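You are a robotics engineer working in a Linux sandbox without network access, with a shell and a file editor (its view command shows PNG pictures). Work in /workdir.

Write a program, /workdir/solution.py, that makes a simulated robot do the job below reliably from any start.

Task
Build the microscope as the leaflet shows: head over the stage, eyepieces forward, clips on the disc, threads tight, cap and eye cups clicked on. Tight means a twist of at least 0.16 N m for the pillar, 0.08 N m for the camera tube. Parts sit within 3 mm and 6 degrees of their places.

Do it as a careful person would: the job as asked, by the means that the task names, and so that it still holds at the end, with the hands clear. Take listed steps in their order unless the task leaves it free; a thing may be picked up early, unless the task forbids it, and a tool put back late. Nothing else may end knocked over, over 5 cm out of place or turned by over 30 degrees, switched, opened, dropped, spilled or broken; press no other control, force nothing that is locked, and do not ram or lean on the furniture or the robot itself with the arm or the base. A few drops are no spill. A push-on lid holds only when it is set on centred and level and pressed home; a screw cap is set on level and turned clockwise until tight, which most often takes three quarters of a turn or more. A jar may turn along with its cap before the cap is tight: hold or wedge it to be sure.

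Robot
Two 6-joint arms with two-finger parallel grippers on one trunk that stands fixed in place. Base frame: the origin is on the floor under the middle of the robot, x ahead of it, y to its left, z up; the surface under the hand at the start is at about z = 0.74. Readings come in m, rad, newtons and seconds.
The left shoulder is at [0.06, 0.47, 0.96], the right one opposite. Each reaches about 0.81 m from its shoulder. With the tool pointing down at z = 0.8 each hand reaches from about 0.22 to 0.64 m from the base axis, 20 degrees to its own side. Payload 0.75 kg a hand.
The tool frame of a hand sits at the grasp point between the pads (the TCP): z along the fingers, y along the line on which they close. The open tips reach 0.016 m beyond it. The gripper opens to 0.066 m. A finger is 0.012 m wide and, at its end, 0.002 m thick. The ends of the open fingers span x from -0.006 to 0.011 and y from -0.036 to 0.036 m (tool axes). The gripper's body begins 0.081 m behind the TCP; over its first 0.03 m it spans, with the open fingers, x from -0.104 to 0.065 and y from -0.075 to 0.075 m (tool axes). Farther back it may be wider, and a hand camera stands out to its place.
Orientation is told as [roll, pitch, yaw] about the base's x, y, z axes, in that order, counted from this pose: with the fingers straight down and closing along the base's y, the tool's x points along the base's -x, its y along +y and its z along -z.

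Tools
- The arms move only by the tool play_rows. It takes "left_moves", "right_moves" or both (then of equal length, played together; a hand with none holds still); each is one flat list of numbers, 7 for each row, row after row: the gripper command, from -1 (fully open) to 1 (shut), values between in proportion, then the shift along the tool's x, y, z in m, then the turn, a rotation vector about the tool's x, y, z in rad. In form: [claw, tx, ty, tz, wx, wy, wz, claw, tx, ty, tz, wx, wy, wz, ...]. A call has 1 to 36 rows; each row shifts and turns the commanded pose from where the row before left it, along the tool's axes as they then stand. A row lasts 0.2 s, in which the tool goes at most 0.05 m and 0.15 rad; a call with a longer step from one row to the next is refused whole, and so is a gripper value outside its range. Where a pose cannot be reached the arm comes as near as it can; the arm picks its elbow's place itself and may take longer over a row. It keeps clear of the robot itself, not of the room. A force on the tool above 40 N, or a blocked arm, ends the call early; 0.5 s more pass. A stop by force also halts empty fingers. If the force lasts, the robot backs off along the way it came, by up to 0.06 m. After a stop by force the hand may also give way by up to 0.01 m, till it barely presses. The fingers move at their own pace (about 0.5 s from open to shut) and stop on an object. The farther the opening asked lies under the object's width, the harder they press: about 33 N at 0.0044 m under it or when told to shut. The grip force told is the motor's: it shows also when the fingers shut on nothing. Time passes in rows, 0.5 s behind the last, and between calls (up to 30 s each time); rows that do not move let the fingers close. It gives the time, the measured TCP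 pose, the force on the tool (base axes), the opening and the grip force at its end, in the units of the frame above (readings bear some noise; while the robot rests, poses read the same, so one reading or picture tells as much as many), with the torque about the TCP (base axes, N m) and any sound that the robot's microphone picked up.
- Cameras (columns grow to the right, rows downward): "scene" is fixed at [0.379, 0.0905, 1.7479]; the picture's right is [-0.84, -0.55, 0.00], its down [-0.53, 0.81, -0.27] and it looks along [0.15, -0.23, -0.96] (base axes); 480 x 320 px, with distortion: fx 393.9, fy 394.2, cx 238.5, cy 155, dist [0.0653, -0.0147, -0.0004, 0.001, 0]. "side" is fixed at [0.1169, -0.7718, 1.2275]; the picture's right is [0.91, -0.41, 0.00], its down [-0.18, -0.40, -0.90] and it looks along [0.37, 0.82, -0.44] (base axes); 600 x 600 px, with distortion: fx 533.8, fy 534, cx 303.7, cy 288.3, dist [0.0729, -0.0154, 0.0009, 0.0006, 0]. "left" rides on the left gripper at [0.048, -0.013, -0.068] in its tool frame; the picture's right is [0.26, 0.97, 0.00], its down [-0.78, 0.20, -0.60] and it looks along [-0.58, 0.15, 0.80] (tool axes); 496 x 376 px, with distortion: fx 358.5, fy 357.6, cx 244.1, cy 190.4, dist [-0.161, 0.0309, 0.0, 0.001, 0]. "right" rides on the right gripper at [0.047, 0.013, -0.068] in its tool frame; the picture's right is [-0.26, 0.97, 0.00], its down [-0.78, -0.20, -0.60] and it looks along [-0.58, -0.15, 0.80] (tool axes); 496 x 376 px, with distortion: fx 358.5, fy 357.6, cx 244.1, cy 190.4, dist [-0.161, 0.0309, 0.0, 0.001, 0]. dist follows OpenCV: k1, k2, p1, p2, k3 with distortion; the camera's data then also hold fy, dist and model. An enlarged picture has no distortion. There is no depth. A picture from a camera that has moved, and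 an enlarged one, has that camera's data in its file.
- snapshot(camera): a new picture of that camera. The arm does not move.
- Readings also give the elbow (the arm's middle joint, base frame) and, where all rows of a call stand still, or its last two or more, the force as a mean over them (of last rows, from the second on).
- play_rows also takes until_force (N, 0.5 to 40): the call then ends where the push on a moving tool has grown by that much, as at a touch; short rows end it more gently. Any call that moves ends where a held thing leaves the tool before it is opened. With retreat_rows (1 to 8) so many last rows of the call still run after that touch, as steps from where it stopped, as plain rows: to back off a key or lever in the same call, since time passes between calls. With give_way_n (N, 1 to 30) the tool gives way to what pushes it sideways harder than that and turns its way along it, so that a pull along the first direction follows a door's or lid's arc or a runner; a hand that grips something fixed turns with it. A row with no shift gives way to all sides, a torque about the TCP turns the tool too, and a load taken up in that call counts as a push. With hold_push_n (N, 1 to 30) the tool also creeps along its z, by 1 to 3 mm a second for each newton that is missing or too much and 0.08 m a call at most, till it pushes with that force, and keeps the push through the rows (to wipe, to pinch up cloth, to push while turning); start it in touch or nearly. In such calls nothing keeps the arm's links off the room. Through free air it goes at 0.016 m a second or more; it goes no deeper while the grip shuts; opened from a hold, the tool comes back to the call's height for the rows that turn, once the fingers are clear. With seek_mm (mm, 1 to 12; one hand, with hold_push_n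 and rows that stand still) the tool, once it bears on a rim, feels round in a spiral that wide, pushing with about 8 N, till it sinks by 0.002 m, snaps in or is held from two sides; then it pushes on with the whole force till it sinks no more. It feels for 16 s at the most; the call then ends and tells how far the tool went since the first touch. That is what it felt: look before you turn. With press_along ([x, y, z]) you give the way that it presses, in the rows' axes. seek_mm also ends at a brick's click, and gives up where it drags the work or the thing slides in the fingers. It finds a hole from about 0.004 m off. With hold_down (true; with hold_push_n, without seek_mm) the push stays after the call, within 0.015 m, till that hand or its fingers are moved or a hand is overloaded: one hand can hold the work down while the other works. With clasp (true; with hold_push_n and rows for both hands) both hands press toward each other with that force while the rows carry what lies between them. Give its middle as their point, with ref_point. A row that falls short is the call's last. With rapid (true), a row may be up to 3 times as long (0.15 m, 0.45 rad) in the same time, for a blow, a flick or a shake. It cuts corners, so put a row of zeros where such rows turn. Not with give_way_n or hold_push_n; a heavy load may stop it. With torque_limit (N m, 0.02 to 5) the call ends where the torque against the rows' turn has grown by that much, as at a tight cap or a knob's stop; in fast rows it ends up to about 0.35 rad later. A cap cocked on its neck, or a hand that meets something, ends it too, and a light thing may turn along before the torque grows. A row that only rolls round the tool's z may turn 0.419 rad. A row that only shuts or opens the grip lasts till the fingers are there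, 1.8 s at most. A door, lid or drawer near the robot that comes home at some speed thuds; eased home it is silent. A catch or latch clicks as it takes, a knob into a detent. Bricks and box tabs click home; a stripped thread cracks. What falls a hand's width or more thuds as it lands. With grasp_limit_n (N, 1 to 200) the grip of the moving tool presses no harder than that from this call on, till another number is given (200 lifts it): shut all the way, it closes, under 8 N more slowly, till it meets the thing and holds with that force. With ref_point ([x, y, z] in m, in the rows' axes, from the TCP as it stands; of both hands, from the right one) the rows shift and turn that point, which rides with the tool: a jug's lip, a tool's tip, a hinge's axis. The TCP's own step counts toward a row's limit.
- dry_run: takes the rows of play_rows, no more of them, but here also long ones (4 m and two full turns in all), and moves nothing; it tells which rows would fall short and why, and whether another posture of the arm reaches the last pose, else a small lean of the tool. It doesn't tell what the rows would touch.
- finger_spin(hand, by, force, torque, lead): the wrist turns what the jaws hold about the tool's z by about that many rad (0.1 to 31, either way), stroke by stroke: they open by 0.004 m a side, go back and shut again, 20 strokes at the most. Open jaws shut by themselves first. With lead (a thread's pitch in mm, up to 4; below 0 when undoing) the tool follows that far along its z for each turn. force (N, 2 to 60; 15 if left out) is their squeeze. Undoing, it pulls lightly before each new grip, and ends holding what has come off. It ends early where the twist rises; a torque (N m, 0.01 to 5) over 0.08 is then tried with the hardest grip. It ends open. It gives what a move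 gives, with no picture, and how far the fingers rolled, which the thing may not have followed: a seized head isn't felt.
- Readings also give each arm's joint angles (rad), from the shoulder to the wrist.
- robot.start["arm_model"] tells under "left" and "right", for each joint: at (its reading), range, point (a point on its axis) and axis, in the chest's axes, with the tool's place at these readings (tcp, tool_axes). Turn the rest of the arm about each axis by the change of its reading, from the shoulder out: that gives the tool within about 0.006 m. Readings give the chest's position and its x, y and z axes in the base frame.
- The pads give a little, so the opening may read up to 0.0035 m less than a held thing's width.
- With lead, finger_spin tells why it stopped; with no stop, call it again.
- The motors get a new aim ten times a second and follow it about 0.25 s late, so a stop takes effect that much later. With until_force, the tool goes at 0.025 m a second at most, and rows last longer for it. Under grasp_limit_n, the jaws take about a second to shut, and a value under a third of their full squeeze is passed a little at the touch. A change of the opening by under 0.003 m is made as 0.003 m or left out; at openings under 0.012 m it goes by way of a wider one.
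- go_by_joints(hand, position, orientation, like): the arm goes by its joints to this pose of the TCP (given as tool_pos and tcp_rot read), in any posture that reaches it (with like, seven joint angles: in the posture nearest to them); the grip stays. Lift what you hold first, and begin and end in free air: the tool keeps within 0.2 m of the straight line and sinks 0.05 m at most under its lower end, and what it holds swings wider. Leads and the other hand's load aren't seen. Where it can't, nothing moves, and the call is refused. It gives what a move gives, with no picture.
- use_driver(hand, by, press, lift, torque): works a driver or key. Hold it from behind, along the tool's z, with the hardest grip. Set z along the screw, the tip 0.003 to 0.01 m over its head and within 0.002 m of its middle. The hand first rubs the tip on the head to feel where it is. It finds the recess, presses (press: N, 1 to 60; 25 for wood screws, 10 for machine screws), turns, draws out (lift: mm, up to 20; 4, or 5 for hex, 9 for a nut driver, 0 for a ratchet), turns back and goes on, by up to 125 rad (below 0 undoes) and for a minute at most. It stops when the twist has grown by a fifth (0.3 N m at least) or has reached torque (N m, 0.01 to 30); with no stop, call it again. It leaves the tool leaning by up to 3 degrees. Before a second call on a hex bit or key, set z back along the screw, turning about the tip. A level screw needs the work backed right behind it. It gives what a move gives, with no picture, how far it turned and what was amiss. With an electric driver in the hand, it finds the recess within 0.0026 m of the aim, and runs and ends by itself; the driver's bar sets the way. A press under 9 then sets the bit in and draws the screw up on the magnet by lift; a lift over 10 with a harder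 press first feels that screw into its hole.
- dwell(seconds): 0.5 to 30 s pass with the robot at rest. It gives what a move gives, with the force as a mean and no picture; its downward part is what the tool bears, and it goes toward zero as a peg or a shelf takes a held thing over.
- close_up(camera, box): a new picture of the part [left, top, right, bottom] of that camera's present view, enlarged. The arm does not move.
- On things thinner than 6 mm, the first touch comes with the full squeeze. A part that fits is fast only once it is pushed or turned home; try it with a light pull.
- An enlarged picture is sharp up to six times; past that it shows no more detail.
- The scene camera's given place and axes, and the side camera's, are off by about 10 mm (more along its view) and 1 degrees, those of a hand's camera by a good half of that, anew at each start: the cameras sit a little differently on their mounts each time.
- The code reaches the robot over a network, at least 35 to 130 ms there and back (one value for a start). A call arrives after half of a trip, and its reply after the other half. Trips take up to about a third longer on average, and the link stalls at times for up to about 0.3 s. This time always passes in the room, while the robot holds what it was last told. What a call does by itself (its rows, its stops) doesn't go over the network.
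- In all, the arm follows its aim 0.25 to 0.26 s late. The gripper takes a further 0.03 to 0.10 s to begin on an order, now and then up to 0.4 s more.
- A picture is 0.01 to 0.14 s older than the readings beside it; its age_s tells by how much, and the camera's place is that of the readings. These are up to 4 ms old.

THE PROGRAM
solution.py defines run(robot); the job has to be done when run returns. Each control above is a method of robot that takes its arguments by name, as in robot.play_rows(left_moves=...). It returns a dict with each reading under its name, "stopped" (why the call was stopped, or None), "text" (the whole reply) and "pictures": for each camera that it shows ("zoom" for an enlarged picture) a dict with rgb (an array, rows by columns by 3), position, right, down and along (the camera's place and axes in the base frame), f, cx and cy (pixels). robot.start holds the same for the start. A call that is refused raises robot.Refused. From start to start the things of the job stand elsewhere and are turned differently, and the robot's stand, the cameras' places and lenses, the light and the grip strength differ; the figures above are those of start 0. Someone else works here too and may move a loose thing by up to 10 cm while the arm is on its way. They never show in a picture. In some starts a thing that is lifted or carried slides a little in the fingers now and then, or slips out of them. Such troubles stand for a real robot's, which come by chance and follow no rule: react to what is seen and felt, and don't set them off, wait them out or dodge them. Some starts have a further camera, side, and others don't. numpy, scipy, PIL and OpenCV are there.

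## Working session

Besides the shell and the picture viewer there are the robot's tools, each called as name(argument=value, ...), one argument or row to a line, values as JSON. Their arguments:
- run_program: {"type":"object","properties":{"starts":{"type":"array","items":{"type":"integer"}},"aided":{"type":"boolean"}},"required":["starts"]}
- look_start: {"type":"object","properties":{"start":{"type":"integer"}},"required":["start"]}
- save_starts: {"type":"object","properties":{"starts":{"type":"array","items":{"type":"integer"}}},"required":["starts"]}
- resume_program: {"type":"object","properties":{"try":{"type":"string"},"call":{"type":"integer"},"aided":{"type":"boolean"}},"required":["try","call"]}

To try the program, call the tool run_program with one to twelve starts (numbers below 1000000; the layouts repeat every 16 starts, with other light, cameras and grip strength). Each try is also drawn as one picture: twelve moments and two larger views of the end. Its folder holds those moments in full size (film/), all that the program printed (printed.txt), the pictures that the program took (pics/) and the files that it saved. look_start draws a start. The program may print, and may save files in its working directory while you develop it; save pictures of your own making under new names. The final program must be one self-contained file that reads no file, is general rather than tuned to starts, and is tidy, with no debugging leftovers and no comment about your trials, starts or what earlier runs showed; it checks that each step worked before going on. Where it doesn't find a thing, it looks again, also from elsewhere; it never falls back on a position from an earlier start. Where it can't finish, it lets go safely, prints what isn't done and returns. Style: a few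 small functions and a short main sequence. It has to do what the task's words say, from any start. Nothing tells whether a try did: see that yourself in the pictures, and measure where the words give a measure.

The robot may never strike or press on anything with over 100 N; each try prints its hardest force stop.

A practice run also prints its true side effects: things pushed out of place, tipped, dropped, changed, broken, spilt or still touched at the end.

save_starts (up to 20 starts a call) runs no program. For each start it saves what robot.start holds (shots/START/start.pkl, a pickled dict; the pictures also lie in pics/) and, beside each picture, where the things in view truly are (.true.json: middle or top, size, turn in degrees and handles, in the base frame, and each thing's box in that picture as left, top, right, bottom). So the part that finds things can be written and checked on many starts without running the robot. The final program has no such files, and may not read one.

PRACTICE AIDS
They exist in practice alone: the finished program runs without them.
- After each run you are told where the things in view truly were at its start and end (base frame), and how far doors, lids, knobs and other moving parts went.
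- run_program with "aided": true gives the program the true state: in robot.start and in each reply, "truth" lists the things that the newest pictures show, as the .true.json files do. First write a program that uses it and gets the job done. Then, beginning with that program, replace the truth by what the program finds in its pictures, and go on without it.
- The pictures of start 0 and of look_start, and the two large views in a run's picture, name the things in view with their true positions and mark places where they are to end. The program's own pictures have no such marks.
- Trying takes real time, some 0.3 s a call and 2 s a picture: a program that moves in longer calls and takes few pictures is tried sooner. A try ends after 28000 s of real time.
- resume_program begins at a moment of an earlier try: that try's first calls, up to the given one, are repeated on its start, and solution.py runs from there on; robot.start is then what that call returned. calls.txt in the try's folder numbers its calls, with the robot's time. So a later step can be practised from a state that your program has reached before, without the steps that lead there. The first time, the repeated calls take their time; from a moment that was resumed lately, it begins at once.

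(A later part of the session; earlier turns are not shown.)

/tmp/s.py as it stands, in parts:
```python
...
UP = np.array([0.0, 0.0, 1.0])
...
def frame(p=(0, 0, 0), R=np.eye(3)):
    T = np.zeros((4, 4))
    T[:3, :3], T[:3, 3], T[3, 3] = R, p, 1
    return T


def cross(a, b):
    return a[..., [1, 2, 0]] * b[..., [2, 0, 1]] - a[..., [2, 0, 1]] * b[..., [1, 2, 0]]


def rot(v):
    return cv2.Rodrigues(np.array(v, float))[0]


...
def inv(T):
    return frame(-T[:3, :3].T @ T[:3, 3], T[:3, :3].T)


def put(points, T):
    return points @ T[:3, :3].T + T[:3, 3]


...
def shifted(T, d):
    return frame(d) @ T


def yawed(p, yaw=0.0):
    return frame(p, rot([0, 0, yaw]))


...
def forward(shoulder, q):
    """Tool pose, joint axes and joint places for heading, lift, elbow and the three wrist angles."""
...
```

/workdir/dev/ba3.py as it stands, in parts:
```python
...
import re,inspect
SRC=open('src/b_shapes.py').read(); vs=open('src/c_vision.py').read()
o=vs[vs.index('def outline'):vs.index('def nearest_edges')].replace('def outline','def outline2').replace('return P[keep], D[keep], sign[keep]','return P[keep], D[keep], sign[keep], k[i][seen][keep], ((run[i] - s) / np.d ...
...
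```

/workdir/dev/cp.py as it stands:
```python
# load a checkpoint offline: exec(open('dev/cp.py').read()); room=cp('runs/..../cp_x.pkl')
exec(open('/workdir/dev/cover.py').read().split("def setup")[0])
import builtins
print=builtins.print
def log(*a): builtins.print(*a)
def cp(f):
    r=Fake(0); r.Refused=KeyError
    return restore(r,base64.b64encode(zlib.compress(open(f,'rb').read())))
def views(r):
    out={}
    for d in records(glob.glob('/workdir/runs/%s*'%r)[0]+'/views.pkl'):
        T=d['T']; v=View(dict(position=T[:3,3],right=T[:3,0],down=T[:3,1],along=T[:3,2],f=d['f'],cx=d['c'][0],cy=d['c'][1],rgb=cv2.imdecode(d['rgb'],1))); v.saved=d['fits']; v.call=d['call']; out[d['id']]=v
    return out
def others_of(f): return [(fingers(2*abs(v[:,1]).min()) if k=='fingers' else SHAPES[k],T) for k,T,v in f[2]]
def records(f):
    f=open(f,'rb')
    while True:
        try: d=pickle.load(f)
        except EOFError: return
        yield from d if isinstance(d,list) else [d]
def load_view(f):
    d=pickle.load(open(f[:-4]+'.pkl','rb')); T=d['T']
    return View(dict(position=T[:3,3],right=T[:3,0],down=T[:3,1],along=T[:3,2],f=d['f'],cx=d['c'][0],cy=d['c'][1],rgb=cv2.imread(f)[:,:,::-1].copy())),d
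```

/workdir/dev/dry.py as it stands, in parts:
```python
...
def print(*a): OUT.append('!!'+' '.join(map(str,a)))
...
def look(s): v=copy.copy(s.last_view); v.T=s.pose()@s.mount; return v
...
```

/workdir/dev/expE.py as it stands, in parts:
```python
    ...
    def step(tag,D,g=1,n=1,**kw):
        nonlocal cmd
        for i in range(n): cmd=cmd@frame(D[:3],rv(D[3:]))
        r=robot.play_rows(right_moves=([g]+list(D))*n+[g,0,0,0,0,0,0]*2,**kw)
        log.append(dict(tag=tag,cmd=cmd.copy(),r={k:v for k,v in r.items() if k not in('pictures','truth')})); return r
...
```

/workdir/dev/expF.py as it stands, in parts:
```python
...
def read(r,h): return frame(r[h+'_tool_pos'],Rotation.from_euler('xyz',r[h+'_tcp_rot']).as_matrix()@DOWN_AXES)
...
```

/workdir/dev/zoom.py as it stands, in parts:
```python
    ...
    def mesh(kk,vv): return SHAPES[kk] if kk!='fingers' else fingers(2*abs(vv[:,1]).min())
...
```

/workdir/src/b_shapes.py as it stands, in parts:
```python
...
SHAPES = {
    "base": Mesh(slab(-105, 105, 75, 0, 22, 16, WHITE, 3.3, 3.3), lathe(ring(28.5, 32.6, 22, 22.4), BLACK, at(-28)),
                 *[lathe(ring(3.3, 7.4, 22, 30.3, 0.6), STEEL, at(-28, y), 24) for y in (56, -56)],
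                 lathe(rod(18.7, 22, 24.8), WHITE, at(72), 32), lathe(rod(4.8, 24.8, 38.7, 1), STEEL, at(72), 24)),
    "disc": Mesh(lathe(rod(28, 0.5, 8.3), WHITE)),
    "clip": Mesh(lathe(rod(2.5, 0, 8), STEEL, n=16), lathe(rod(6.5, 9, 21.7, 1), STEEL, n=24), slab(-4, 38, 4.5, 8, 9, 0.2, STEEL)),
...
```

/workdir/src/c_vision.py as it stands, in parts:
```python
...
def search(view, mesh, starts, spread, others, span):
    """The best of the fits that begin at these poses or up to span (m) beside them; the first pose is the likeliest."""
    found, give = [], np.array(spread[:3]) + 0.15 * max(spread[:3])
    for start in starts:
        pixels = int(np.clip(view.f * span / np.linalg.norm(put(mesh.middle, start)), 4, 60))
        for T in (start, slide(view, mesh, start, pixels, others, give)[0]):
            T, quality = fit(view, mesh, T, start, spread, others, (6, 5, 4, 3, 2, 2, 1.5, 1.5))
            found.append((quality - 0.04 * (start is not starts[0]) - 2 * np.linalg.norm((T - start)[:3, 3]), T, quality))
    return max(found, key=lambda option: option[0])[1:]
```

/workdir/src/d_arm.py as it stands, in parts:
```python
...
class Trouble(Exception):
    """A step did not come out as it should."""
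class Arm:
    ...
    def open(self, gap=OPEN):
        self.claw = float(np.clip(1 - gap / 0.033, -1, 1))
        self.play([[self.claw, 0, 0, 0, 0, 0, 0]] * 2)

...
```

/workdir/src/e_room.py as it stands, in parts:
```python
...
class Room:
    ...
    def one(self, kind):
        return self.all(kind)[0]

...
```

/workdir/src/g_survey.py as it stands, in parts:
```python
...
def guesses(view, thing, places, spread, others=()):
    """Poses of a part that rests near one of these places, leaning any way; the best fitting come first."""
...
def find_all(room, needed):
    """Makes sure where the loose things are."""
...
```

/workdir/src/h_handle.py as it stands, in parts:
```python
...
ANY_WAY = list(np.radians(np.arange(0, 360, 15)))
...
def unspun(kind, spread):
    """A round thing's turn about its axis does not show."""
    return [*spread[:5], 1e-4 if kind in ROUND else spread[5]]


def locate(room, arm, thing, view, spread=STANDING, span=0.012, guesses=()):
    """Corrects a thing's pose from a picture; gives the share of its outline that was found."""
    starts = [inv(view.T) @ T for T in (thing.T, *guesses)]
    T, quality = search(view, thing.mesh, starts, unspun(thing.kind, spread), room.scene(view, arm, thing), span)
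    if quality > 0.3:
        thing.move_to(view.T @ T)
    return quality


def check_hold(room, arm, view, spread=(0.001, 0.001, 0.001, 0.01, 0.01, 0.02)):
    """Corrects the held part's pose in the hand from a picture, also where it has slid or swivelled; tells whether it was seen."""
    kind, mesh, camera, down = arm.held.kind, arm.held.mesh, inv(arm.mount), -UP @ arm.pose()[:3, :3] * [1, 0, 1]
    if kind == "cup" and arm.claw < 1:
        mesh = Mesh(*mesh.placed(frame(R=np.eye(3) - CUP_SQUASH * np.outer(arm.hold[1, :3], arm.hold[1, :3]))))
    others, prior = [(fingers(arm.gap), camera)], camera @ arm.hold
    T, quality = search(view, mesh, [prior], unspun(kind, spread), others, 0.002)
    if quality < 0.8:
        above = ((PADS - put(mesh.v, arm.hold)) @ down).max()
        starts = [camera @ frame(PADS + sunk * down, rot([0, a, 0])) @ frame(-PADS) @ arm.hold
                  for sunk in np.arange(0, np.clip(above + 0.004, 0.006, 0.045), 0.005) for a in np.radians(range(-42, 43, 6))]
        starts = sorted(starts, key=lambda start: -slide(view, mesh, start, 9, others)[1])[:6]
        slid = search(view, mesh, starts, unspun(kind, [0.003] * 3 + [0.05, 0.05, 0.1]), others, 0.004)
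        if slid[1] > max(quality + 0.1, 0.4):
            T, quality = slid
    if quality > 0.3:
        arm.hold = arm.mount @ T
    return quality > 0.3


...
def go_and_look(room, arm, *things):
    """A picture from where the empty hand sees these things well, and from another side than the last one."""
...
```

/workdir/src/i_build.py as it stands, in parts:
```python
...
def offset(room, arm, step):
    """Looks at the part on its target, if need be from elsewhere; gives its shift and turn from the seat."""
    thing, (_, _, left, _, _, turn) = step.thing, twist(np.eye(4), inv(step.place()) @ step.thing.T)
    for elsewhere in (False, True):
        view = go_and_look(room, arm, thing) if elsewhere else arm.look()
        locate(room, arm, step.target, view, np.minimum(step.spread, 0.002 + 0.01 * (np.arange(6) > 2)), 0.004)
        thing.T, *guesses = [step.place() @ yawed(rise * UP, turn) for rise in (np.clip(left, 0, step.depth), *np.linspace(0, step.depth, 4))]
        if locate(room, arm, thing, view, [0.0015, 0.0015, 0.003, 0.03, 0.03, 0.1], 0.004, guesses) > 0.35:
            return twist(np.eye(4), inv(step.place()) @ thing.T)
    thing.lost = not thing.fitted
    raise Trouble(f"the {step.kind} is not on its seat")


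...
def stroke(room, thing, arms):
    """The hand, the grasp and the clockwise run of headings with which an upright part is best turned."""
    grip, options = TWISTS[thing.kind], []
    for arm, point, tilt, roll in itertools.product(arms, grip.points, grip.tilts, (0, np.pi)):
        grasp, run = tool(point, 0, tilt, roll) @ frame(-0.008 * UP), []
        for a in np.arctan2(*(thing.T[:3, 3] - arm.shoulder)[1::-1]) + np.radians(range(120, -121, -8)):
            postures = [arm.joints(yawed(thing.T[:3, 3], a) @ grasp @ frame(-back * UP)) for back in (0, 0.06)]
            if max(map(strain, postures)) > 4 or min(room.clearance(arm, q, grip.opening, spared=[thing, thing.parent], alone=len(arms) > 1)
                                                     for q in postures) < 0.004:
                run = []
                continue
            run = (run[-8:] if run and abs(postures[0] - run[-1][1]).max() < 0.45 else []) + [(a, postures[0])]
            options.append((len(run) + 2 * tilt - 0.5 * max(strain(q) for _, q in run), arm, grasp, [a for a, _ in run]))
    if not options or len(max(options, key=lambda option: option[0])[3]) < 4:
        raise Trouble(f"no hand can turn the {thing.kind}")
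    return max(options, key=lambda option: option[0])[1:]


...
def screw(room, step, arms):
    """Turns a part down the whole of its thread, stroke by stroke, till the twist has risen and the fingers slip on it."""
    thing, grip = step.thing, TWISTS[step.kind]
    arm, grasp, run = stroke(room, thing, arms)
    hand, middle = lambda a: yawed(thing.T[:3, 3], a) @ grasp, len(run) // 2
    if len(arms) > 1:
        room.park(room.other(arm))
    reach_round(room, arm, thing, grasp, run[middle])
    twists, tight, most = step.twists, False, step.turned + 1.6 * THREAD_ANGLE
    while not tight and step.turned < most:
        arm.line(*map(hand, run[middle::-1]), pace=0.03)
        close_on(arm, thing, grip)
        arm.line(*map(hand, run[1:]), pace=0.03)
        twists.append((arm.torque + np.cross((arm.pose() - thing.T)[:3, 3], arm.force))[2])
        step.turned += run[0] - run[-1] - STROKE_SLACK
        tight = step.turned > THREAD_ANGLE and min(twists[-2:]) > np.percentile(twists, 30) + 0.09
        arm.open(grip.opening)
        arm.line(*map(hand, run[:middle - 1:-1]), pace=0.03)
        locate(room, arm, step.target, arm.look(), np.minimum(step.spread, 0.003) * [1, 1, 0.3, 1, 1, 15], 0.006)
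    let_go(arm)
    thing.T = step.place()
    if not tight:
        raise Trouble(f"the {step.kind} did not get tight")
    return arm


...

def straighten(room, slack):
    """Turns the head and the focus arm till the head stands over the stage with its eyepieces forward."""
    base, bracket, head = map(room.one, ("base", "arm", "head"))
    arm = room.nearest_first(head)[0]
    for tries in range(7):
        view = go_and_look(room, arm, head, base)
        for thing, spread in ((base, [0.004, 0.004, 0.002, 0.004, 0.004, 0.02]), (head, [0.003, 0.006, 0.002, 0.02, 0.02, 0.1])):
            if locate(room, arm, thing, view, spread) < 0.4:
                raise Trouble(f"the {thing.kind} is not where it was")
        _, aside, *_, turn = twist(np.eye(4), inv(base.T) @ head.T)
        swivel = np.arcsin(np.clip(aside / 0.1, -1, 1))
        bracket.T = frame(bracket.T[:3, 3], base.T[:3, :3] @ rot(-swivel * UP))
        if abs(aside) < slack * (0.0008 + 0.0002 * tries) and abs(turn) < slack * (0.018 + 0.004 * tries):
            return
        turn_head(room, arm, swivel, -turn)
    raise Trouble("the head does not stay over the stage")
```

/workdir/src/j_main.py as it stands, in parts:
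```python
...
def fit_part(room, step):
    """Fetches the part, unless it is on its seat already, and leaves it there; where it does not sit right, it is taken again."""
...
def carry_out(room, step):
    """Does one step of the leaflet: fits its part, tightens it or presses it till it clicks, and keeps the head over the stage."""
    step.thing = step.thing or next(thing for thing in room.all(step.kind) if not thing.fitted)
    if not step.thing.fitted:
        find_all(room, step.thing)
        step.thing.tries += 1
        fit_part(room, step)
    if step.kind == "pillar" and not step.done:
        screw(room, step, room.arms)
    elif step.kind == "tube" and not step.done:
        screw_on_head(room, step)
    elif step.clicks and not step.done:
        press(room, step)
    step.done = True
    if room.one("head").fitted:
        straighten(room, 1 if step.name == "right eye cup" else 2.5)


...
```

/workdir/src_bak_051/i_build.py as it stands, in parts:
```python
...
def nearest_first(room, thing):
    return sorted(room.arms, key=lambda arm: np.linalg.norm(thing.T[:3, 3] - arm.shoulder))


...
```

View /workdir/pics/m.png

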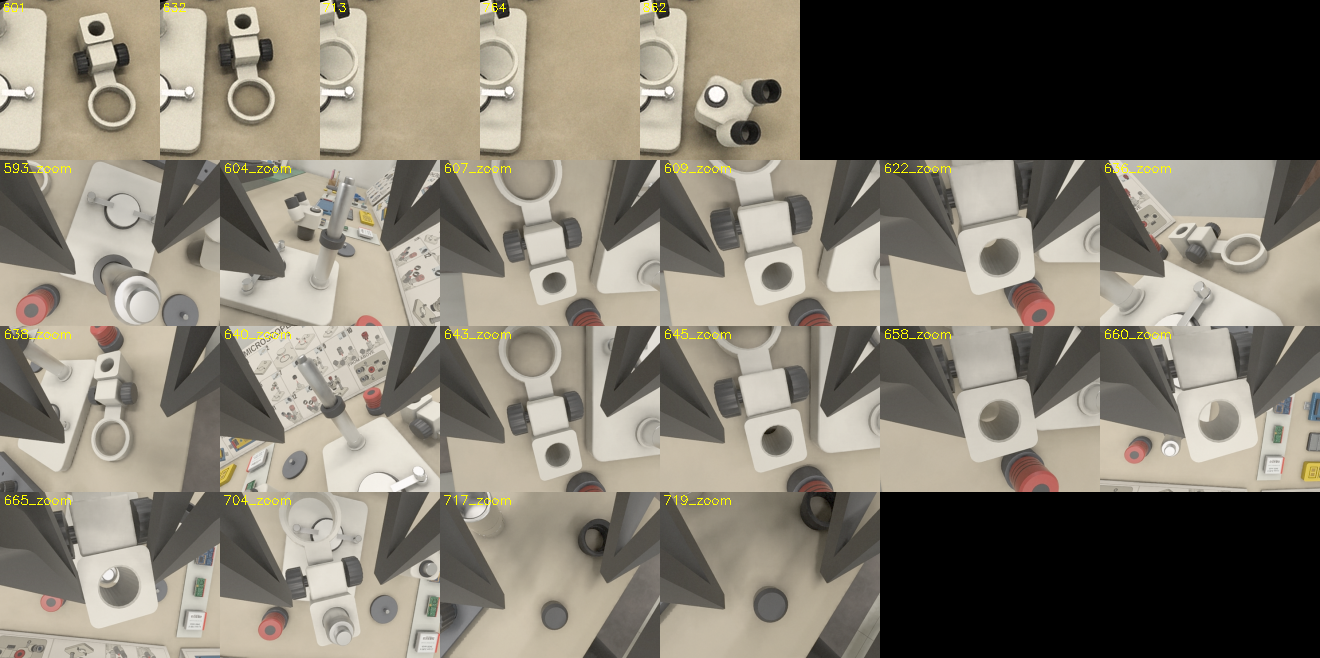

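```bash
cd /workdir && cat dev/ed.py && python - <<'E'
exec(open('dev/ed.py').read())
import re
def rep(p,old,new):
    s=open(p).read(); assert s.count(old)==1,(p,old,s.count(old)); open(p,'w').write(s.replace(old,new))
rep('src/c_vision.py','''            found.append((quality - 0.04 * (start is not starts[0]) - 2 * np.linalg.norm((T - start)[:3, 3]), T, quality))
''','''            shift = (inv(start) @ T)[:3, 3]
            odd = 2 * np.linalg.norm(shift) + 0.03 * max(0, np.linalg.norm(shift / np.maximum(give, span / 4)) - 2) ** 2
            found.append((quality - 0.04 * (start is not starts[0]) - odd, T, quality))
''')
rep('src/h_handle.py','''def locate(room,''','''def spun(kind, T):
    """Other poses of a clip, which turns easily about its pin."""
    return [T @ yawed((0, 0, 0), a) for a in np.radians(range(-45, 46, 6)) if kind == "clip"]


def locate(room,''')
rep('src/h_handle.py','''search(view, mesh, [prior], unspun(kind, spread), others, 0.002)''','''search(view, mesh, [prior, *spun(kind, prior)], unspun(kind, spread), others, 0.002)''')
rep('src/i_build.py','''[0.0015, 0.0015, 0.003, 0.03, 0.03, 0.1], 0.004, guesses) > 0.35:''','''[0.0015, 0.0015, 0.003, 0.03, 0.03, 0.1], 0.004, guesses + spun(thing.kind, guesses[0])) > 0.35:''')
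rep('src/i_build.py','''    if not options or len(max(options, key=lambda option: option[0])[3]) < 4:
        raise Trouble(f"no hand can turn the {thing.kind}")
''','''    options = [option for option in options if len(option[3]) >= (2 if thing.kind == "head" else 4)]
    if not options:
        raise Trouble(f"no hand can turn the {thing.kind}")
''')
rep('src/i_build.py','''        locate(room, arm, step.target, arm.look(), np.minimum(step.spread, 0.003) * [1, 1, 0.3, 1, 1, 15], 0.006)
''','''        nudged = [shifted(step.target.T, 0.006 * rot(a * UP)[0]) for a in ANY_WAY[::4]]
        if locate(room, arm, step.target, arm.look(), [0.003, 0.003, 0.0006, 0.003, 0.003, 0.045], 0.004, nudged) < 0.42:
            break
''')
rep('src/i_build.py','''def straighten(room, slack):
    """Turns the head and the focus arm till the head stands over the stage with its eyepieces forward."""
    base, bracket, head = map(room.one, ("base", "arm", "head"))
    arm = room.nearest_first(head)[0]
    for tries in range(7):
        view = go_and_look(room, arm, head, base)
        for thing, spread in ((base, [0.004, 0.004, 0.002, 0.004, 0.004, 0.02]), (head, [0.003, 0.006, 0.002, 0.02, 0.02, 0.1])):
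            if locate(room, arm, thing, view, spread) < 0.4:
                raise Trouble(f"the {thing.kind} is not where it was")
''','''def find_head(room, arm):
    """Looks at the base and the head, and searches for the head wherever it may have swivelled and turned to."""
    base, pillar, head = map(room.one, ("base", "pillar", "head"))
    view, spread = go_and_look(room, arm, head, base), [0.003, 0.006, 0.002, 0.02, 0.02, 0.1]
    if locate(room, arm, base, view, [0.004, 0.004, 0.002, 0.004, 0.004, 0.02]) < 0.4:
        raise Trouble("the base is not where it was")
    if locate(room, arm, head, view, spread) < 0.52:
        swung = [frame(put(rot(swivel * UP) @ [-0.1, 0, 0.068], frame(pillar.T[:3, 3], base.T[:3, :3])), base.T[:3, :3] @ rot(turn * UP))
                 for swivel in np.radians(range(-32, 33, 8)) for turn in np.radians(range(-36, 37, 12))]
        if locate(room, arm, head, view, spread, 0.012, swung) < 0.4:
            raise Trouble("the head is not where it was")


def straighten(room, slack):
    """Turns the head and the focus arm till the head stands over the stage with its eyepieces forward."""
    base, bracket, head = map(room.one, ("base", "arm", "head"))
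    arm = room.nearest_first(head)[0]
    for tries in range(7):
        find_head(room, arm)
''')
rep('src/j_main.py','''    if not step.thing.fitted:
        find_all(room, step.thing)
        step.thing.tries += 1
        fit_part(room, step)
''','''    if step.thing.tries and room.one("head").fitted:
        straighten(room, 2.5)
    if not step.thing.fitted:
        find_all(room, step.thing)
        step.thing.tries += 1
        fit_part(room, step)
''')
E
sed -i 's/^    T,q=search(v,SHAPES\[.head.\].*/    T,q=search(v,SHAPES["head"],[inv(v.T)@U for U in [H]+[shifted(H,.006*rot(a*UP)[0]) for a in ANY_WAY[::4]]],[.003,.003,.0006,.003,.003,.045],oth,.004)/' dev/t65.py; time python dev/t65.py | tail -5; head -20 dev/cover.py
```

```text
def sub(p,a,b):
    s=open(p).read(); assert s.count(a)==1,(p,a,s.count(a)); open(p,'w').write(s.replace(a,b))
def between(p,a,b,new):
    s=open(p).read(); i=s.index(a); j=s.index(b,i) if b else len(s); open(p,'w').write(s[:i]+new+s[j:])
1108 q0.68 [ 0.1 -0.   0.1  0.  -0.  -0.3] 255 cam [ 495.3 -156.   950.6]
1114 q0.65 [ 0.1 -0.   0.   0.   0.1  0.1] 267 cam [ 497.1 -156.9  950.2]
1120 q0.74 [-0.4 -1.   0.  -0.1 -0.1 -0.8] 263 cam [ 495.8 -156.1  951.7]
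1126 q0.62 [ 0.   5.8  0.3 -0.   0.1 -2.9] 251 cam [ 496.6 -157.8  951.2]
1132 q0.70 [ 2.6  9.2 -0.1 -0.   0.1 -3.2] 161 cam [ 497.9 -153.8  962.9]
exec(open('dev/lib.py').read())
import json
class Fake:
    def __init__(s,n): s.start=pickle.load(open('shots/%d/start.pkl'%n,'rb'))
def M(x=0,y=0,z=0,yaw=0): return yawed(np.array([x,y,z])/1000,np.radians(yaw))
def setup(n):
    room=Room(Fake(n)); tr={}
    for f in glob.glob('shots/%d/pics/*.true.json'%n):
        j=json.load(open(f)); j=j if isinstance(j,list) else j.get('things',j.get('truth'))
        for t in j:
            if t['name'] in NAME: tr[(t['name'],tuple(t['centre']))]=t
    room.things=true_things(tr.values())
    for a in room.arms: a.q=room.home(a); a.reading=a.pose()
    return room
def steps(room):
    o=room.one; base=o('base'); L=[('disc',base,M(-28,0,22),.003),('clip',base,M(-28,54,23,-90),.008),('clip',base,M(-28,-54,23,90),.008),('pillar',base,M(71.8,0,27),.012),
      ('collar','pillar',M(0,0,85),.086),('arm','pillar',M(0,0,99),.072),('cap','pillar',M(0,0,171),.007),('head','arm',M(-100,0,-28),.046),('tube','head',M(15.8,0,90.5),.009),('camera','tube',M(0,0,24),.02)]
    for s in (1,-1):
        U=ocular(s).copy(); U[:3,3]/=1000; L.append(('eyepiece','head',U@M(0,0,-19),.019))
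    L+=[('cup','eyepiece',M(0,0,35),.008)]*2
real	0m18.307s
user	0m17.903s
sys	0m0.115s
```

```bash
cd /workdir && ls runs/055_start65/film; python - <<'E'
import cv2,numpy as np,glob
fs=sorted(glob.glob('/workdir/runs/055_start65/film/*'))
a=cv2.imread(fs[10]); print(fs[10],a.shape)
h,w=a.shape[:2]; a=cv2.resize(a[int(h*.2):int(h*.75),int(w*.35):int(w*.85)],(700,515),interpolation=cv2.INTER_CUBIC)
b=cv2.imread('/workdir/runs/055_start65/pics/979_zoom.png')[::-1,::-1]; b=cv2.resize(b,(680,515))
cv2.imwrite('/workdir/pics/m.png',np.hstack([a,b]))
E
for r in runs/053_* runs/054_*; do echo "$r $(awk '/STEP camera tube/{f=1} /STEP camera$/{f=0} f&&/ turn /{printf "%s ",$0} f&&/stroke/{printf "%s ",$NF} f&&/TRUE/{print $0}' $r/log.txt | sed 's/\[[0-9]* [0-9]*s\]//g; s/  */ /g' | cut -c1-330)"; done
```

```text
00_0s.png
01_64s.png
02_107s.png
03_174s.png
04_250s.png
05_354s.png
06_589s.png
07_808s.png
08_1050s.png
09_1234s.png
10_1442s.png
11_1604s.png
/workdir/runs/055_start65/film/10_1442s.png (400, 640, 3)
runs/053_start48  turn head left [-56. -88.] 85.0 turn tube right [73. 9.] 40.0 0.10 0.07 0.07 0.12 0.11 0.11 0.08 0.12 0.09 0.06 0.13 0.09 0.09 0.07 0.07 0.13 0.60 0.49 turn head right [ 34. -22.] 70.0 0.55 TRUE hea(0 1 -3 y0) tub(0 0 -2) twists [0.13 0.6 0.49 0.55]
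runs/053_start49  turn head left [-59. -91.] 75.0 turn tube right [73. 9.] 40.0 0.06 0.05 0.08 0.07 0.06 0.08 0.06 0.03 0.06 0.05 0.09 0.07 0.08 0.04 0.07 0.20 0.35 0.33 turn head right [ 34. -30.] 70.0 0.33 TRUE hea(0 1 -3 y0) tub(-1 1 -2) twists [0.2 0.35 0.33 0.33]
runs/053_start50 
runs/053_start51  turn head left [ -4. -44.] 80.0 turn tube right [98. 34.] 40.0 0.03 0.06 0.02 0.06 0.04 0.04 0.03 0.06 0.04 0.04 0.03 0.03 0.03 0.04 0.04 0.02 0.62 0.63 turn head right [ 27. -29.] 70.0 0.61 TRUE hea(1 0 -3 y0) tub(0 -1 -2) twists [0.02 0.62 0.63 0.61]
runs/053_start52  turn head left [ -4. -44.] 70.0 turn tube right [115. 67.] 70.0 0.07 0.08 0.11 0.08 0.08 0.11 0.08 0.08 0.07 0.08 0.08 0.09 0.10 0.11 0.09 0.07 0.11 0.08 0.11 0.10 0.05 0.11 0.36 0.25 0.43 turn head right [ 28. -28.] 70.0 0.35 TRUE hea(-1 -2 -3 y0) tub(-1 -2 -2) twists [0.36 0.25 0.43 0.35]
runs/053_start53  turn head left [-57. -81.] 80.0 ^ turn tube right [72. 8.] 40.0 0.08 0.06 0.11 0.11 0.06 0.08 0.08 0.05 0.04 0.03 0.10 0.04 0.08 0.07 0.05 0.07 0.42 0.39 TRUE hea(-1 -1 -3 y-2) tub(-1 -1 -2) twists [0.07 0.42 0.39 0.38]
runs/053_start54  turn head left [ -2. -42.] 75.0 turn tube right [105. 57.] 70.0 0.07 0.12 0.08 0.06 0.12 0.13 0.09 0.10 0.06 0.07 0.06 0.05 0.07 0.09 0.10 0.12 0.12 0.12 0.12 0.13 0.08 0.13 0.50 0.28 0.31 turn head right [ 33. -15.] 80.0 0.25 TRUE hea(1 1 -3 y0) tub(1 1 -2) twists [0.5 0.28 0.31 0.25]
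runs/053_start55  turn head left [ -6. -46.] 75.0 turn tube right [128. 64.] 70.0 0.13 0.13 0.11 0.09 0.09 0.14 0.10 0.13 0.09 0.09 0.05 0.11 0.10 0.07 0.12 0.09 0.22 0.20 TRUE hea(0 1 -4 y-1) tub(0 2 -2) twists [0.09 0.22 0.2 0.38]
runs/054_start50  turn head right [82. 58.] 80.0 turn tube left [ -9. -73.] 50.0 0.09 0.06 0.07 0.05 0.05 0.03 0.07 0.07 0.08 0.06 0.06 0.05 0.03 0.06 0.07 0.07 0.47 0.27 turn head left [ 23. -33.] 70.0 0.20 TRUE hea(-1 0 -3 y0) tub(-1 -1 -2) twists [0.07 0.47 0.27 0.2 ]
```

View /workdir/pics/m.png

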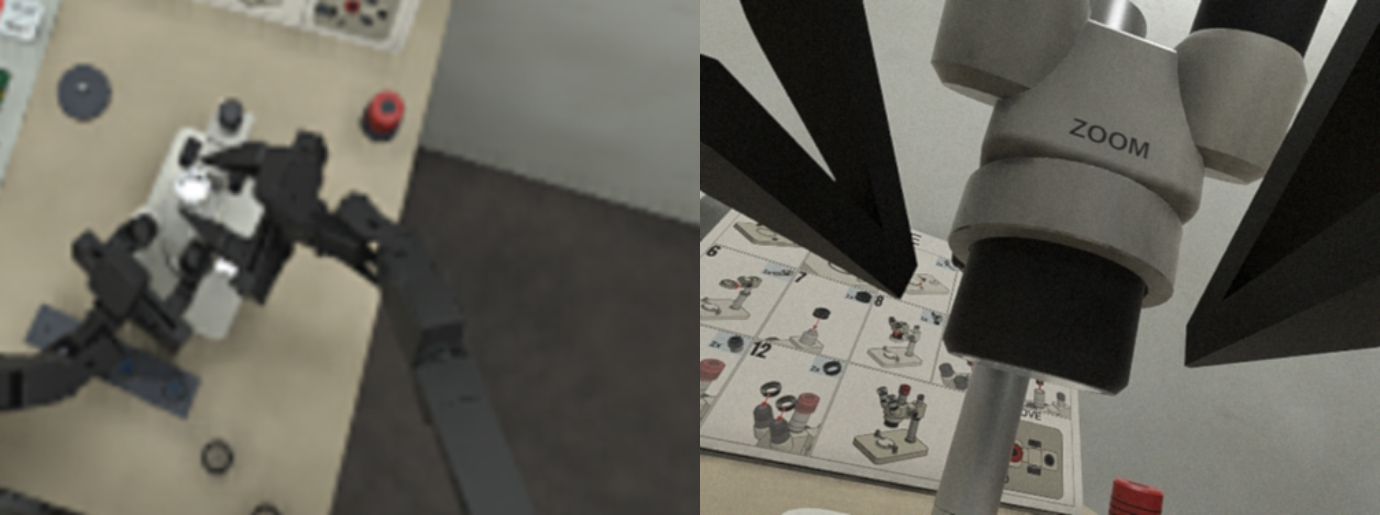

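```bash
cd /workdir && sed -n 1,112p src/b_shapes.py; cat dev/fall.py; cat dev/m15.py
```

```text
# ---------------------------------------------------------------- shapes (sizes in mm)

BLACK, GREY, RED, KNURLED, STEEL, WHITE = 0.05, 0.15, 0.35, 0.55, 0.6, 0.9


class Mesh:
    """Quads and their edges, joined from solids that are given as stacks of rings."""

    def __init__(self, *solids):
        self.solids, (v, f, e, side, tone) = solids, ([] for _ in range(5))
        for rings, shade in solids:
            K, N, _ = rings.shape
            k, n = np.meshgrid(np.arange(K), np.arange(N), indexing="ij")
            first = sum(map(len, v))
            ids = lambda *steps: first + np.stack([(k + a) % K * N + (n + b) % N for a, b in steps], -1).reshape(K * N, -1)
            v.append(rings.reshape(-1, 3) / 1000)
            f.append(ids((0, 0), (0, 1), (1, 1), (1, 0)))
            e += [ids((0, 0), (0, 1)), ids((0, 0), (1, 0))]
            side += [ids((0, 0), (-1, 0)), ids((0, 0), (0, -1))]
            tone.append(np.repeat(np.broadcast_to(shade, K), N))
        self.v, self.f, e, side, self.tone = map(np.concatenate, (v, f, e, side, tone))
        quad = self.v[self.f]
        n = np.cross(quad[:, 2] - quad[:, 0], quad[:, 3] - quad[:, 1])
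        self.n = n / (np.linalg.norm(n, axis=1, keepdims=True) + 1e-18)
        real = np.linalg.norm(self.v[e[:, 0]] - self.v[e[:, 1]], axis=1) > 1e-5
        self.e, self.side = e[real], side[real]
        a, b = self.side.T
        self.crease = ((self.n[a] * self.n[b]).sum(1) < 0.85) | (self.tone[a] != self.tone[b])
        self.middle = (self.v.min(0) + self.v.max(0)) / 2
        self.radius = np.linalg.norm(self.v - self.middle, axis=1).max()

    def placed(self, T):
        return [(put(rings / 1000, T) * 1000, tone) for rings, tone in self.solids]

    def cloud(self, spacing):
        """Points spread over the surface."""
        points = []
        for a, b, c, d in self.v[self.f]:
            u, w = (np.linspace(0, 1, 2 + int(np.linalg.norm(side, axis=1).max() / spacing))
                    for side in ([b - a, c - d], [d - a, c - b]))
            near, far = a + np.outer(u, b - a), d + np.outer(u, c - d)
            points.append((near + w[:, None, None] * (far - near)).reshape(-1, 3))
        points = np.concatenate(points)
        return points[np.unique(np.rint(points / spacing), axis=0, return_index=True)[1]]

    @cached_property
    def tree(self):
        return cKDTree(self.cloud(0.003))

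    @cached_property
    def coarse(self):
        return self.cloud(0.012)


def at(x=0, y=0, z=0, turn=(0, 0, 0)):
    return frame((x, y, z), rot(np.radians(turn)))


def in_metres(place):
    return frame(place[:3, 3] / 1000, place[:3, :3])


def lathe(profile, tone, place=np.eye(4), n=48):
    r, z = np.array(profile, float).T
    a = np.arange(n) * 2 * np.pi / n
    return put(np.stack([np.outer(r, np.cos(a)), np.outer(r, np.sin(a)), np.outer(z, np.ones(n))], -1), place), tone


def rod(r, z0, z1, bevel=0):
    return [(0, z0), (r, z0), *([(r, z1 - bevel)] if bevel else []), (r - bevel, z1), (0, z1)]


def ring(bore, r, z0, z1, funnel=0, bevel=0):
    return [(bore, z0), *rod(r, z0, z1, bevel)[1:-1], (bore + funnel, z1), *([(bore, z1 - funnel)] if funnel else [])]


def loft(sections, tone, place=np.eye(4)):
    ends = [[np.mean(s, 0)] * len(s) for s in (sections[0], sections[-1])]
    return put(np.array([ends[0], *sections, ends[1]], float), place), tone


def plate(x0, x1, y, z, corner):
    a = np.radians(np.arange(4)[:, None] * 90 + np.linspace(0, 90, 6)).ravel()
    hubs = [[x1 - corner, y - corner], [x0 + corner, y - corner], [x0 + corner, corner - y], [x1 - corner, corner - y]]
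    return np.c_[np.repeat(hubs, 6, 0) + corner * np.c_[np.cos(a), np.sin(a)], np.full(24, z)]


def slab(x0, x1, y, z0, z1, corner, tone, below=0, above=0):
    """A box with round corners, and with its lower and upper edges rounded by these radii."""
    arc = lambda r: [(r - r * np.cos(a), r - r * np.sin(a)) for a in np.radians([0, 30, 60, 90])[:4 if r else 1]]
    levels = [(d, z0 + h) for d, h in arc(below)[::-1]] + [(d, z1 - h) for d, h in arc(above)]
    return loft([plate(x0 + d, x1 - d, y - d, z, corner - d) for d, z in levels], tone)


def fingers(gap):
    """Both fingers in the tool frame, for an opening in m."""
    g = gap * 500
    section = lambda x0, x1, i, o0, o1, z, s: [(x1, s * (g + i), z), (x1, s * (g + o1), z), (x0, s * (g + o0), z), (x0, s * (g + i), z)][::s]
    return Mesh(*[loft([section(-23, 15, 5.3, 18.5, 23.5, -34, s), section(-5, 5, 0, 1.6, 1.6, 16, s)], BLACK) for s in (1, -1)])


def ocular(side):
    """The mouth of one of the head's two slanted tubes."""
    return at(-43.7, 30 * side, 111.9, (0, -30, 0))


SHAPES = {
    "base": Mesh(slab(-105, 105, 75, 0, 22, 16, WHITE, 3.3, 3.3), lathe(ring(28.5, 32.6, 22, 22.4), BLACK, at(-28)),
                 *[lathe(ring(3.3, 7.4, 22, 30.3, 0.6), STEEL, at(-28, y), 24) for y in (56, -56)],
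                 lathe(rod(18.7, 22, 24.8), WHITE, at(72), 32), lathe(rod(4.8, 24.8, 38.7, 1), STEEL, at(72), 24)),
# dry Monte Carlo of the rescue of fallen parts: python dev/fall.py seed n [kinds]
import sys; ARGS=sys.argv[1:]; sys.argv=sys.argv[:1]
exec(open('/workdir/dev/dry.py').read())
def find_all(room,t):
    t.lost=False
    if t.kind=='clip' and -.5<t.T[2,2]<-.1: z=t.T[:3,2]; t.T=yawed((*put(t.mesh.middle,t.T)[:2],TABLE),np.arctan2(z[1],z[0])+np.pi/2)@resting(t.mesh,(90,0))
def gap(room,t,T): return min(o.mesh.tree.query(put(put(t.mesh.cloud(.005) if not hasattr(t.mesh,'c5') else t.mesh.c5,T),inv(o.T)))[0].min() for o in room.but(t))
def fall(room,t,rng):
    t.mesh.c5=t.mesh.cloud(.005); p=put(t.mesh.middle,t.T)[:2]; t.join(None)
    lean=(0,90) if rng.random()<.65 or t.kind=='pillar' else (0,180)
    if t.kind=='clip': lean=[(90,0),(-90,0),(0,158),(0,158)][rng.integers(4)]
    if t.kind=='cup' and lean[1]==90: lean=(0,77)
    for k in range(500):
        a=rng.uniform(0,6.3); T=yawed((*p+rng.normal(0,.02+k*.0003,2),TABLE),a)@resting(t.mesh,lean); c=put(t.mesh.middle,T)
        if c[0]>.21 and c[1]>-.28 and c[0]<.74 and all(np.linalg.norm(put(o.mesh.tree.data,o.T)[:,:2]-c[:2],axis=1).min()>.006 for o in room.but(t)) and gap(room,t,T)>.002: break
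    d=rot(a*UP)@[0,.002*rng.choice([-1,1]),0]
    for k in range(int(rng.uniform(0,60))):
        U=shifted(T,d); c=put(t.mesh.middle,U)
        if gap(room,t,U)<.0018 or c[0]<.21 or c[1]<-.28 or c[0]>.74: break
        T=U
    t.T=tidied(t,T,frame(R=rot([1,0,0]))); return lean,gap(room,t,T)
_pr=plan_rescue
if __name__=='__main__':
  rng=np.random.default_rng(int(ARGS[0])); kinds=ARGS[2:] or ['clip','pillar','collar','cap','tube','camera','eyepiece','cup']
  for i in range(int(ARGS[1])):
    n=int(rng.integers(16)); kind=kinds[i%len(kinds)]; room=setup(n); t0=time.time()
    for step in leaflet(room):
        t=next(t for t in room.all(step.kind) if not t.fitted)
        if step.kind==kind: break
        t.move_to(step.place()); t.join(step.target)
        if step.kind=='head': room.one('arm').move_to(room.one('pillar').T@frame((0,0,.099)))
    lean,g=fall(room,t,rng); OUT.append('%d %s %s gap%.0f at %s'%(n,kind,lean,1e3*g,mm(put(t.mesh.middle,t.T))[:2].round())); step.thing=t
    for k in range(2):
        try: hands_clear(room); t.tries+=1; fetch(room,step); OUT.append('OK'); break
        except Trouble as e: OUT.append('!!'+str(e))
    builtins.print(' '.join(OUT),'%.0fs'%(time.time()-t0),flush=True); OUT.clear()
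import builtins
def print(*a): log("PRINT",*a); builtins.print(*a)
def log(*a):
    if DEV.log is None: DEV.log=open('log.txt','w')
    builtins.print('[%d %.0fs]'%(DEV.calls,DEV.clock),*a,file=DEV.log,flush=True)
_overview=overview
def overview(room):
    v=_overview(room); cv2.imwrite('o%04d.jpg'%DEV.calls,v.rgb[:,:,::-1],[1,95]); v.id=-1; v.owner=id(v); v.fits={}
    pickle.dump(dict(T=v.T,f=v.f,c=v.centre,err=room.scene_error,truth=DEV.truth,things=[(t.kind,t.T,t.match,t.parent and room.things.index(t.parent)) for t in room.things]),open('o%04d.pkl'%DEV.calls,'wb')); return v
_find=find
def find(view,thing,*a):
    T=thing.T.copy(); m=thing.match; r=_find(view,thing,*a)
    if T[0,3]>0: log('HUNT',thing.kind,'was %.2f'%m,r,mm(T[:3,3]),tw(twist(T,thing.T)))
    return r
_offset=offset
def offset(room,arm,step):
    m=_offset(room,arm,step); log('OFFSET',step.kind,tw(m)); return m
_close=close_on
def close_on(arm,thing,grip):
    if grip.force==200 and DEV.step is not None and DEV.step.twists: log(' stroke',len(DEV.step.twists),'%.2f'%DEV.step.twists[-1])
    return _close(arm,thing,grip)
_stroke=stroke
def stroke(room,thing,arms):
    arm,g,run=r=_stroke(room,thing,arms); log(' turn',thing.kind,arm.name,np.degrees(run[::len(run)-1]).round(),np.degrees(np.arccos(-g[2,2])).round(),'^'*int(g[2,0]>0)); return r
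WANT=dict(disc=[(-28,0,22)],clip=[(-28,56,23),(-28,-56,23)],pillar=[(72,0,27)],collar=[(72,0,112)],arm=[(72,0,126)],cap=[(72,0,198)],head=[(-28,0,98)],tube=[(-12.7,0,189)],camera=[(-12.7,0,215)],
   eyepiece=[(-73,30,212),(-73,-30,212)],cup=[(-84,30,231),(-84,-30,231)])
def verdict(room,kinds):
    tr=truth(room) if DEV.truth else []; B=next((true_pose(t)[1] for t in tr if NAME[t['name']]=='base'),None); s=''
    for t in tr if B is not None else []:
        k,T=true_pose(t)
        if k in kinds and k in WANT:
            if k in('eyepiece','cup'): T[:3,3]=t['centre']
            U=inv(B)@T; e=min((1000*U[:3,3]-w for w in WANT[k]),key=np.linalg.norm); y=np.degrees(turn_of(U[:3,:3])[2])
            s+=' %s(%.0f %.0f %.0f'%(k[:3],*e)+(' y%.0f'%(y if k!='clip' else abs(y)-90) if k not in ROUND else '')+(' t%d'%t['tilt'] if t['tilt']>2 else '')+')'
    return s.replace('-0 ','0 ').replace('-0)','0)')
_persist=persist
def persist(room,name,action,subject):
    log('==== STEP',name); DEV.step=subject if isinstance(subject,Step) else None; DEV.room=room
    _persist(room,name,action,subject)
    if DEV.step: log('TRUE',verdict(room,[subject.kind]+['head']*room.one('head').fitted),'twists',np.round(subject.twists[-4:],2))
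    else: log('errors',np.degrees(subject.errors[:9]),mm(subject.errors[9:12]),tw(subject.errors[12:]),'dz',mm(room.scene_error))
    checkpoint(room,name.replace(' ','_'))
def upright_goal(room,thing):
    T0=thing.T; thing.T=frame(T0[:3,3]); S=list(itertools.islice(spots(room,thing),400)); thing.T=T0
    S=sorted(S,key=lambda T:np.linalg.norm(T[:2,3]-[.36,-.02])-3*min(.03,min(t.mesh.tree.query(put(put(thing.mesh.middle,T),inv(t.T)))[0] for t in room.but(thing))-thing.mesh.radius))
    return stand(room,thing,S[0],False)
def restand(room,thing):
    find_all(room,thing); thing.tries+=1
    for _ in range(5):
        if thing.lost: find_all(room,thing)
        goal=upright_goal(room,thing); way,st=plan(room,thing,goal); room.park(room.other(way.arm))
        pick(room,way,thing); set_down(room,way.arm,st.rate(way)[1])
        if st.poses[0][2,2]>.9: thing.lost=False; log('STOOD',thing.kind,mm(put(thing.mesh.middle,thing.T)),true_of(room,thing)); return
    raise Trouble('too many hops')
def drop(room,thing):
    find_all(room,thing); thing.tries+=1; rng=np.random.default_rng(int(DEV.calls*7+DEV.clock))
    st=stand(room,thing,thing.T,True); way=best_way(ways_to_take(room,thing,GRIPS[thing.kind]),st,st)[1]; thing.T=st.rate(way)[1]; arm=way.arm
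    room.park(room.other(arm)); pick(room,way,thing)
    for _ in range(200):
        T=arm.pose()@arm.hold; c=put(thing.mesh.middle,T); a=rng.uniform(0,6.3); tip=rng.uniform(.1,1.1 if thing.kind not in('disc','collar','arm','head') else .35)
        d=np.r_[np.clip([.42,-.03]-c[:2],-.06,.06)*rng.uniform(0,1),rng.uniform(0.01,.06)]
        U=frame(c+d,rot(tip*np.array([np.cos(a),np.sin(a),0])))@frame(-c)@arm.pose(); q=arm.joints(U)
        if strain(q)<4 and abs(q-arm.q).max()<1.5 and room.clearance(arm,q,load=put(thing.mesh.coarse,arm.hold))>.012: break
    room.travel(arm,q,.01); arm.open(); log('DROP',thing.kind,'tip %.0f'%np.degrees(tip),arm.loss()); room.robot.dwell(seconds=2)
def main(robot):
    global CAMS
    CAMS=[c for c in CAMS if c in robot.start['pictures']]; DEV.step=None; room=DEV.room=Room(robot)
    for arm in room.arms: arm.jump(room.home(arm))
    survey(room)
    for arm in room.arms: _persist(room,'cal',set_up,arm)
    kinds=KINDS[:]; np.random.default_rng(int(DEV.clock*100)).shuffle(kinds)
    for kind in kinds:
        thing=room.one(kind); log('==== STEP',kind)
        try:
            _persist(room,'drop '+kind,drop,thing); log('FELL',true_of(room,thing)); checkpoint(room,kind); _persist(room,'restand '+kind,restand,thing)
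        except Trouble as e: print('GAVE UP',e); thing.lost=False
    wind_up(room)
KINDS=['cap','cup','tube','collar','eyepiece','camera','clip','pillar','disc']
```

```bash
cd /workdir && cat > dev/stab.py <<'E'
exec(open('dev/cp.py').read())
from scipy.spatial import ConvexHull,Delaunay
def com(mesh):
    P=np.random.default_rng(0).uniform(mesh.v.min(0),mesh.v.max(0),(60000,3)); ins=np.zeros(len(P),bool)
    for rings,_ in mesh.solids:
        V=rings.reshape(-1,3)/1000; h=Delaunay(V,qhull_options='QJ').find_simplex(P)>=0
        c=V.mean(0)
        if len(rings)<7 and np.linalg.norm(rings[0]-rings[0].mean(0),axis=1).max()>1:
            h&=~(Delaunay(np.r_[rings[0],rings[-1]]/1000,qhull_options='QJ').find_simplex(P)>=0)
        ins|=h
    return P[ins].mean(0)
def settle(V,c,d):
    for s in np.geomspace(.05,.0005,14):
        for _ in range(60):
            D=d+np.random.normal(0,s,(24,3)); D/=np.linalg.norm(D,axis=1,keepdims=True); h=((V-c)@D.T).max(0)
            if h.min()<((V-c)@d).max()-1e-7: d=D[h.argmin()]
            else: break
    return d
STABLE={}
for k in('arm','head'):
    m=SHAPES[k]; c=com(m); V=m.v[ConvexHull(m.v).vertices]; R=[]
    for _ in range(500):
        d=np.random.normal(size=3); d=settle(V,c,d/np.linalg.norm(d))
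        for r in R:
            if r[0]@d>.995: r[1]+=1; break
        else: R.append([d,1])
    print(k,'com',mm(c),'middle',mm(m.middle))
    for d,n in sorted(R,key=lambda r:-r[1]):
        u=-d; ax=np.cross(u,UP); a=np.arctan2(np.linalg.norm(ax),u[2]); rv=np.degrees(a*ax/(np.linalg.norm(ax)+1e-9))
        if n>3: print('  ',n,'up',u,'lean',rv[:2].round(),'com height %.0f'%(1e3*((V-c)@d).max()))
E
python dev/stab.py
```

```text
arm com [-30.   -0.1  22.4] middle [-56.   0.  26.]
   169 up [-0.  0.  1.] lean [0. 0.] com height 22
   145 up [ 0.19  0.   -0.98] lean [   0. -169.] com height 27
   30 up [-0.36 -0.93  0.05] lean [-81.  32.] com height 36
   27 up [-0.  1.  0.] lean [90.  0.] com height 36
   27 up [-0.32  0.94  0.13] lean [78. 26.] com height 36
   24 up [-1.  0. -0.] lean [ 0. 90.] com height 50
   24 up [-0. -1. -0.] lean [-90.   0.] com height 36
   24 up [-0.07 -0.69  0.72] lean [-43.   5.] com height 33
   12 up [-0.07  0.71  0.71] lean [45.  5.] com height 33
   8 up [-0.3  -0.94  0.16] lean [-77.  25.] com height 36
   7 up [-0.06  0.53  0.85] lean [32.  3.] com height 32
head com [-5.  -0.1 58.3] middle [-11.6   0.   59.6]
   146 up [ 0.96 -0.    0.3 ] lean [ -0. -73.] com height 36
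   72 up [-1. -0.  0.] lean [-0. 90.] com height 38
   71 up [-0.35  0.91  0.22] lean [72. 27.] com height 38
   64 up [-0.35 -0.91  0.22] lean [-72.  27.] com height 38
   29 up [-0.34  0.   -0.94] lean [  0. 160.] com height 49
   23 up [-0.45  0.89  0.  ] lean [80. 40.] com height 39
   21 up [-0.45 -0.89  0.  ] lean [-80.  40.] com height 39
   20 up [ 0. -0.  1.] lean [-0. -0.] com height 58
   18 up [-0.48  0.34 -0.81] lean [ 84. 117.] com height 48
   16 up [ 0.5   0.   -0.87] lean [   0. -150.] com height 66
   15 up [-0.48 -0.34 -0.81] lean [-84. 117.] com height 48
```

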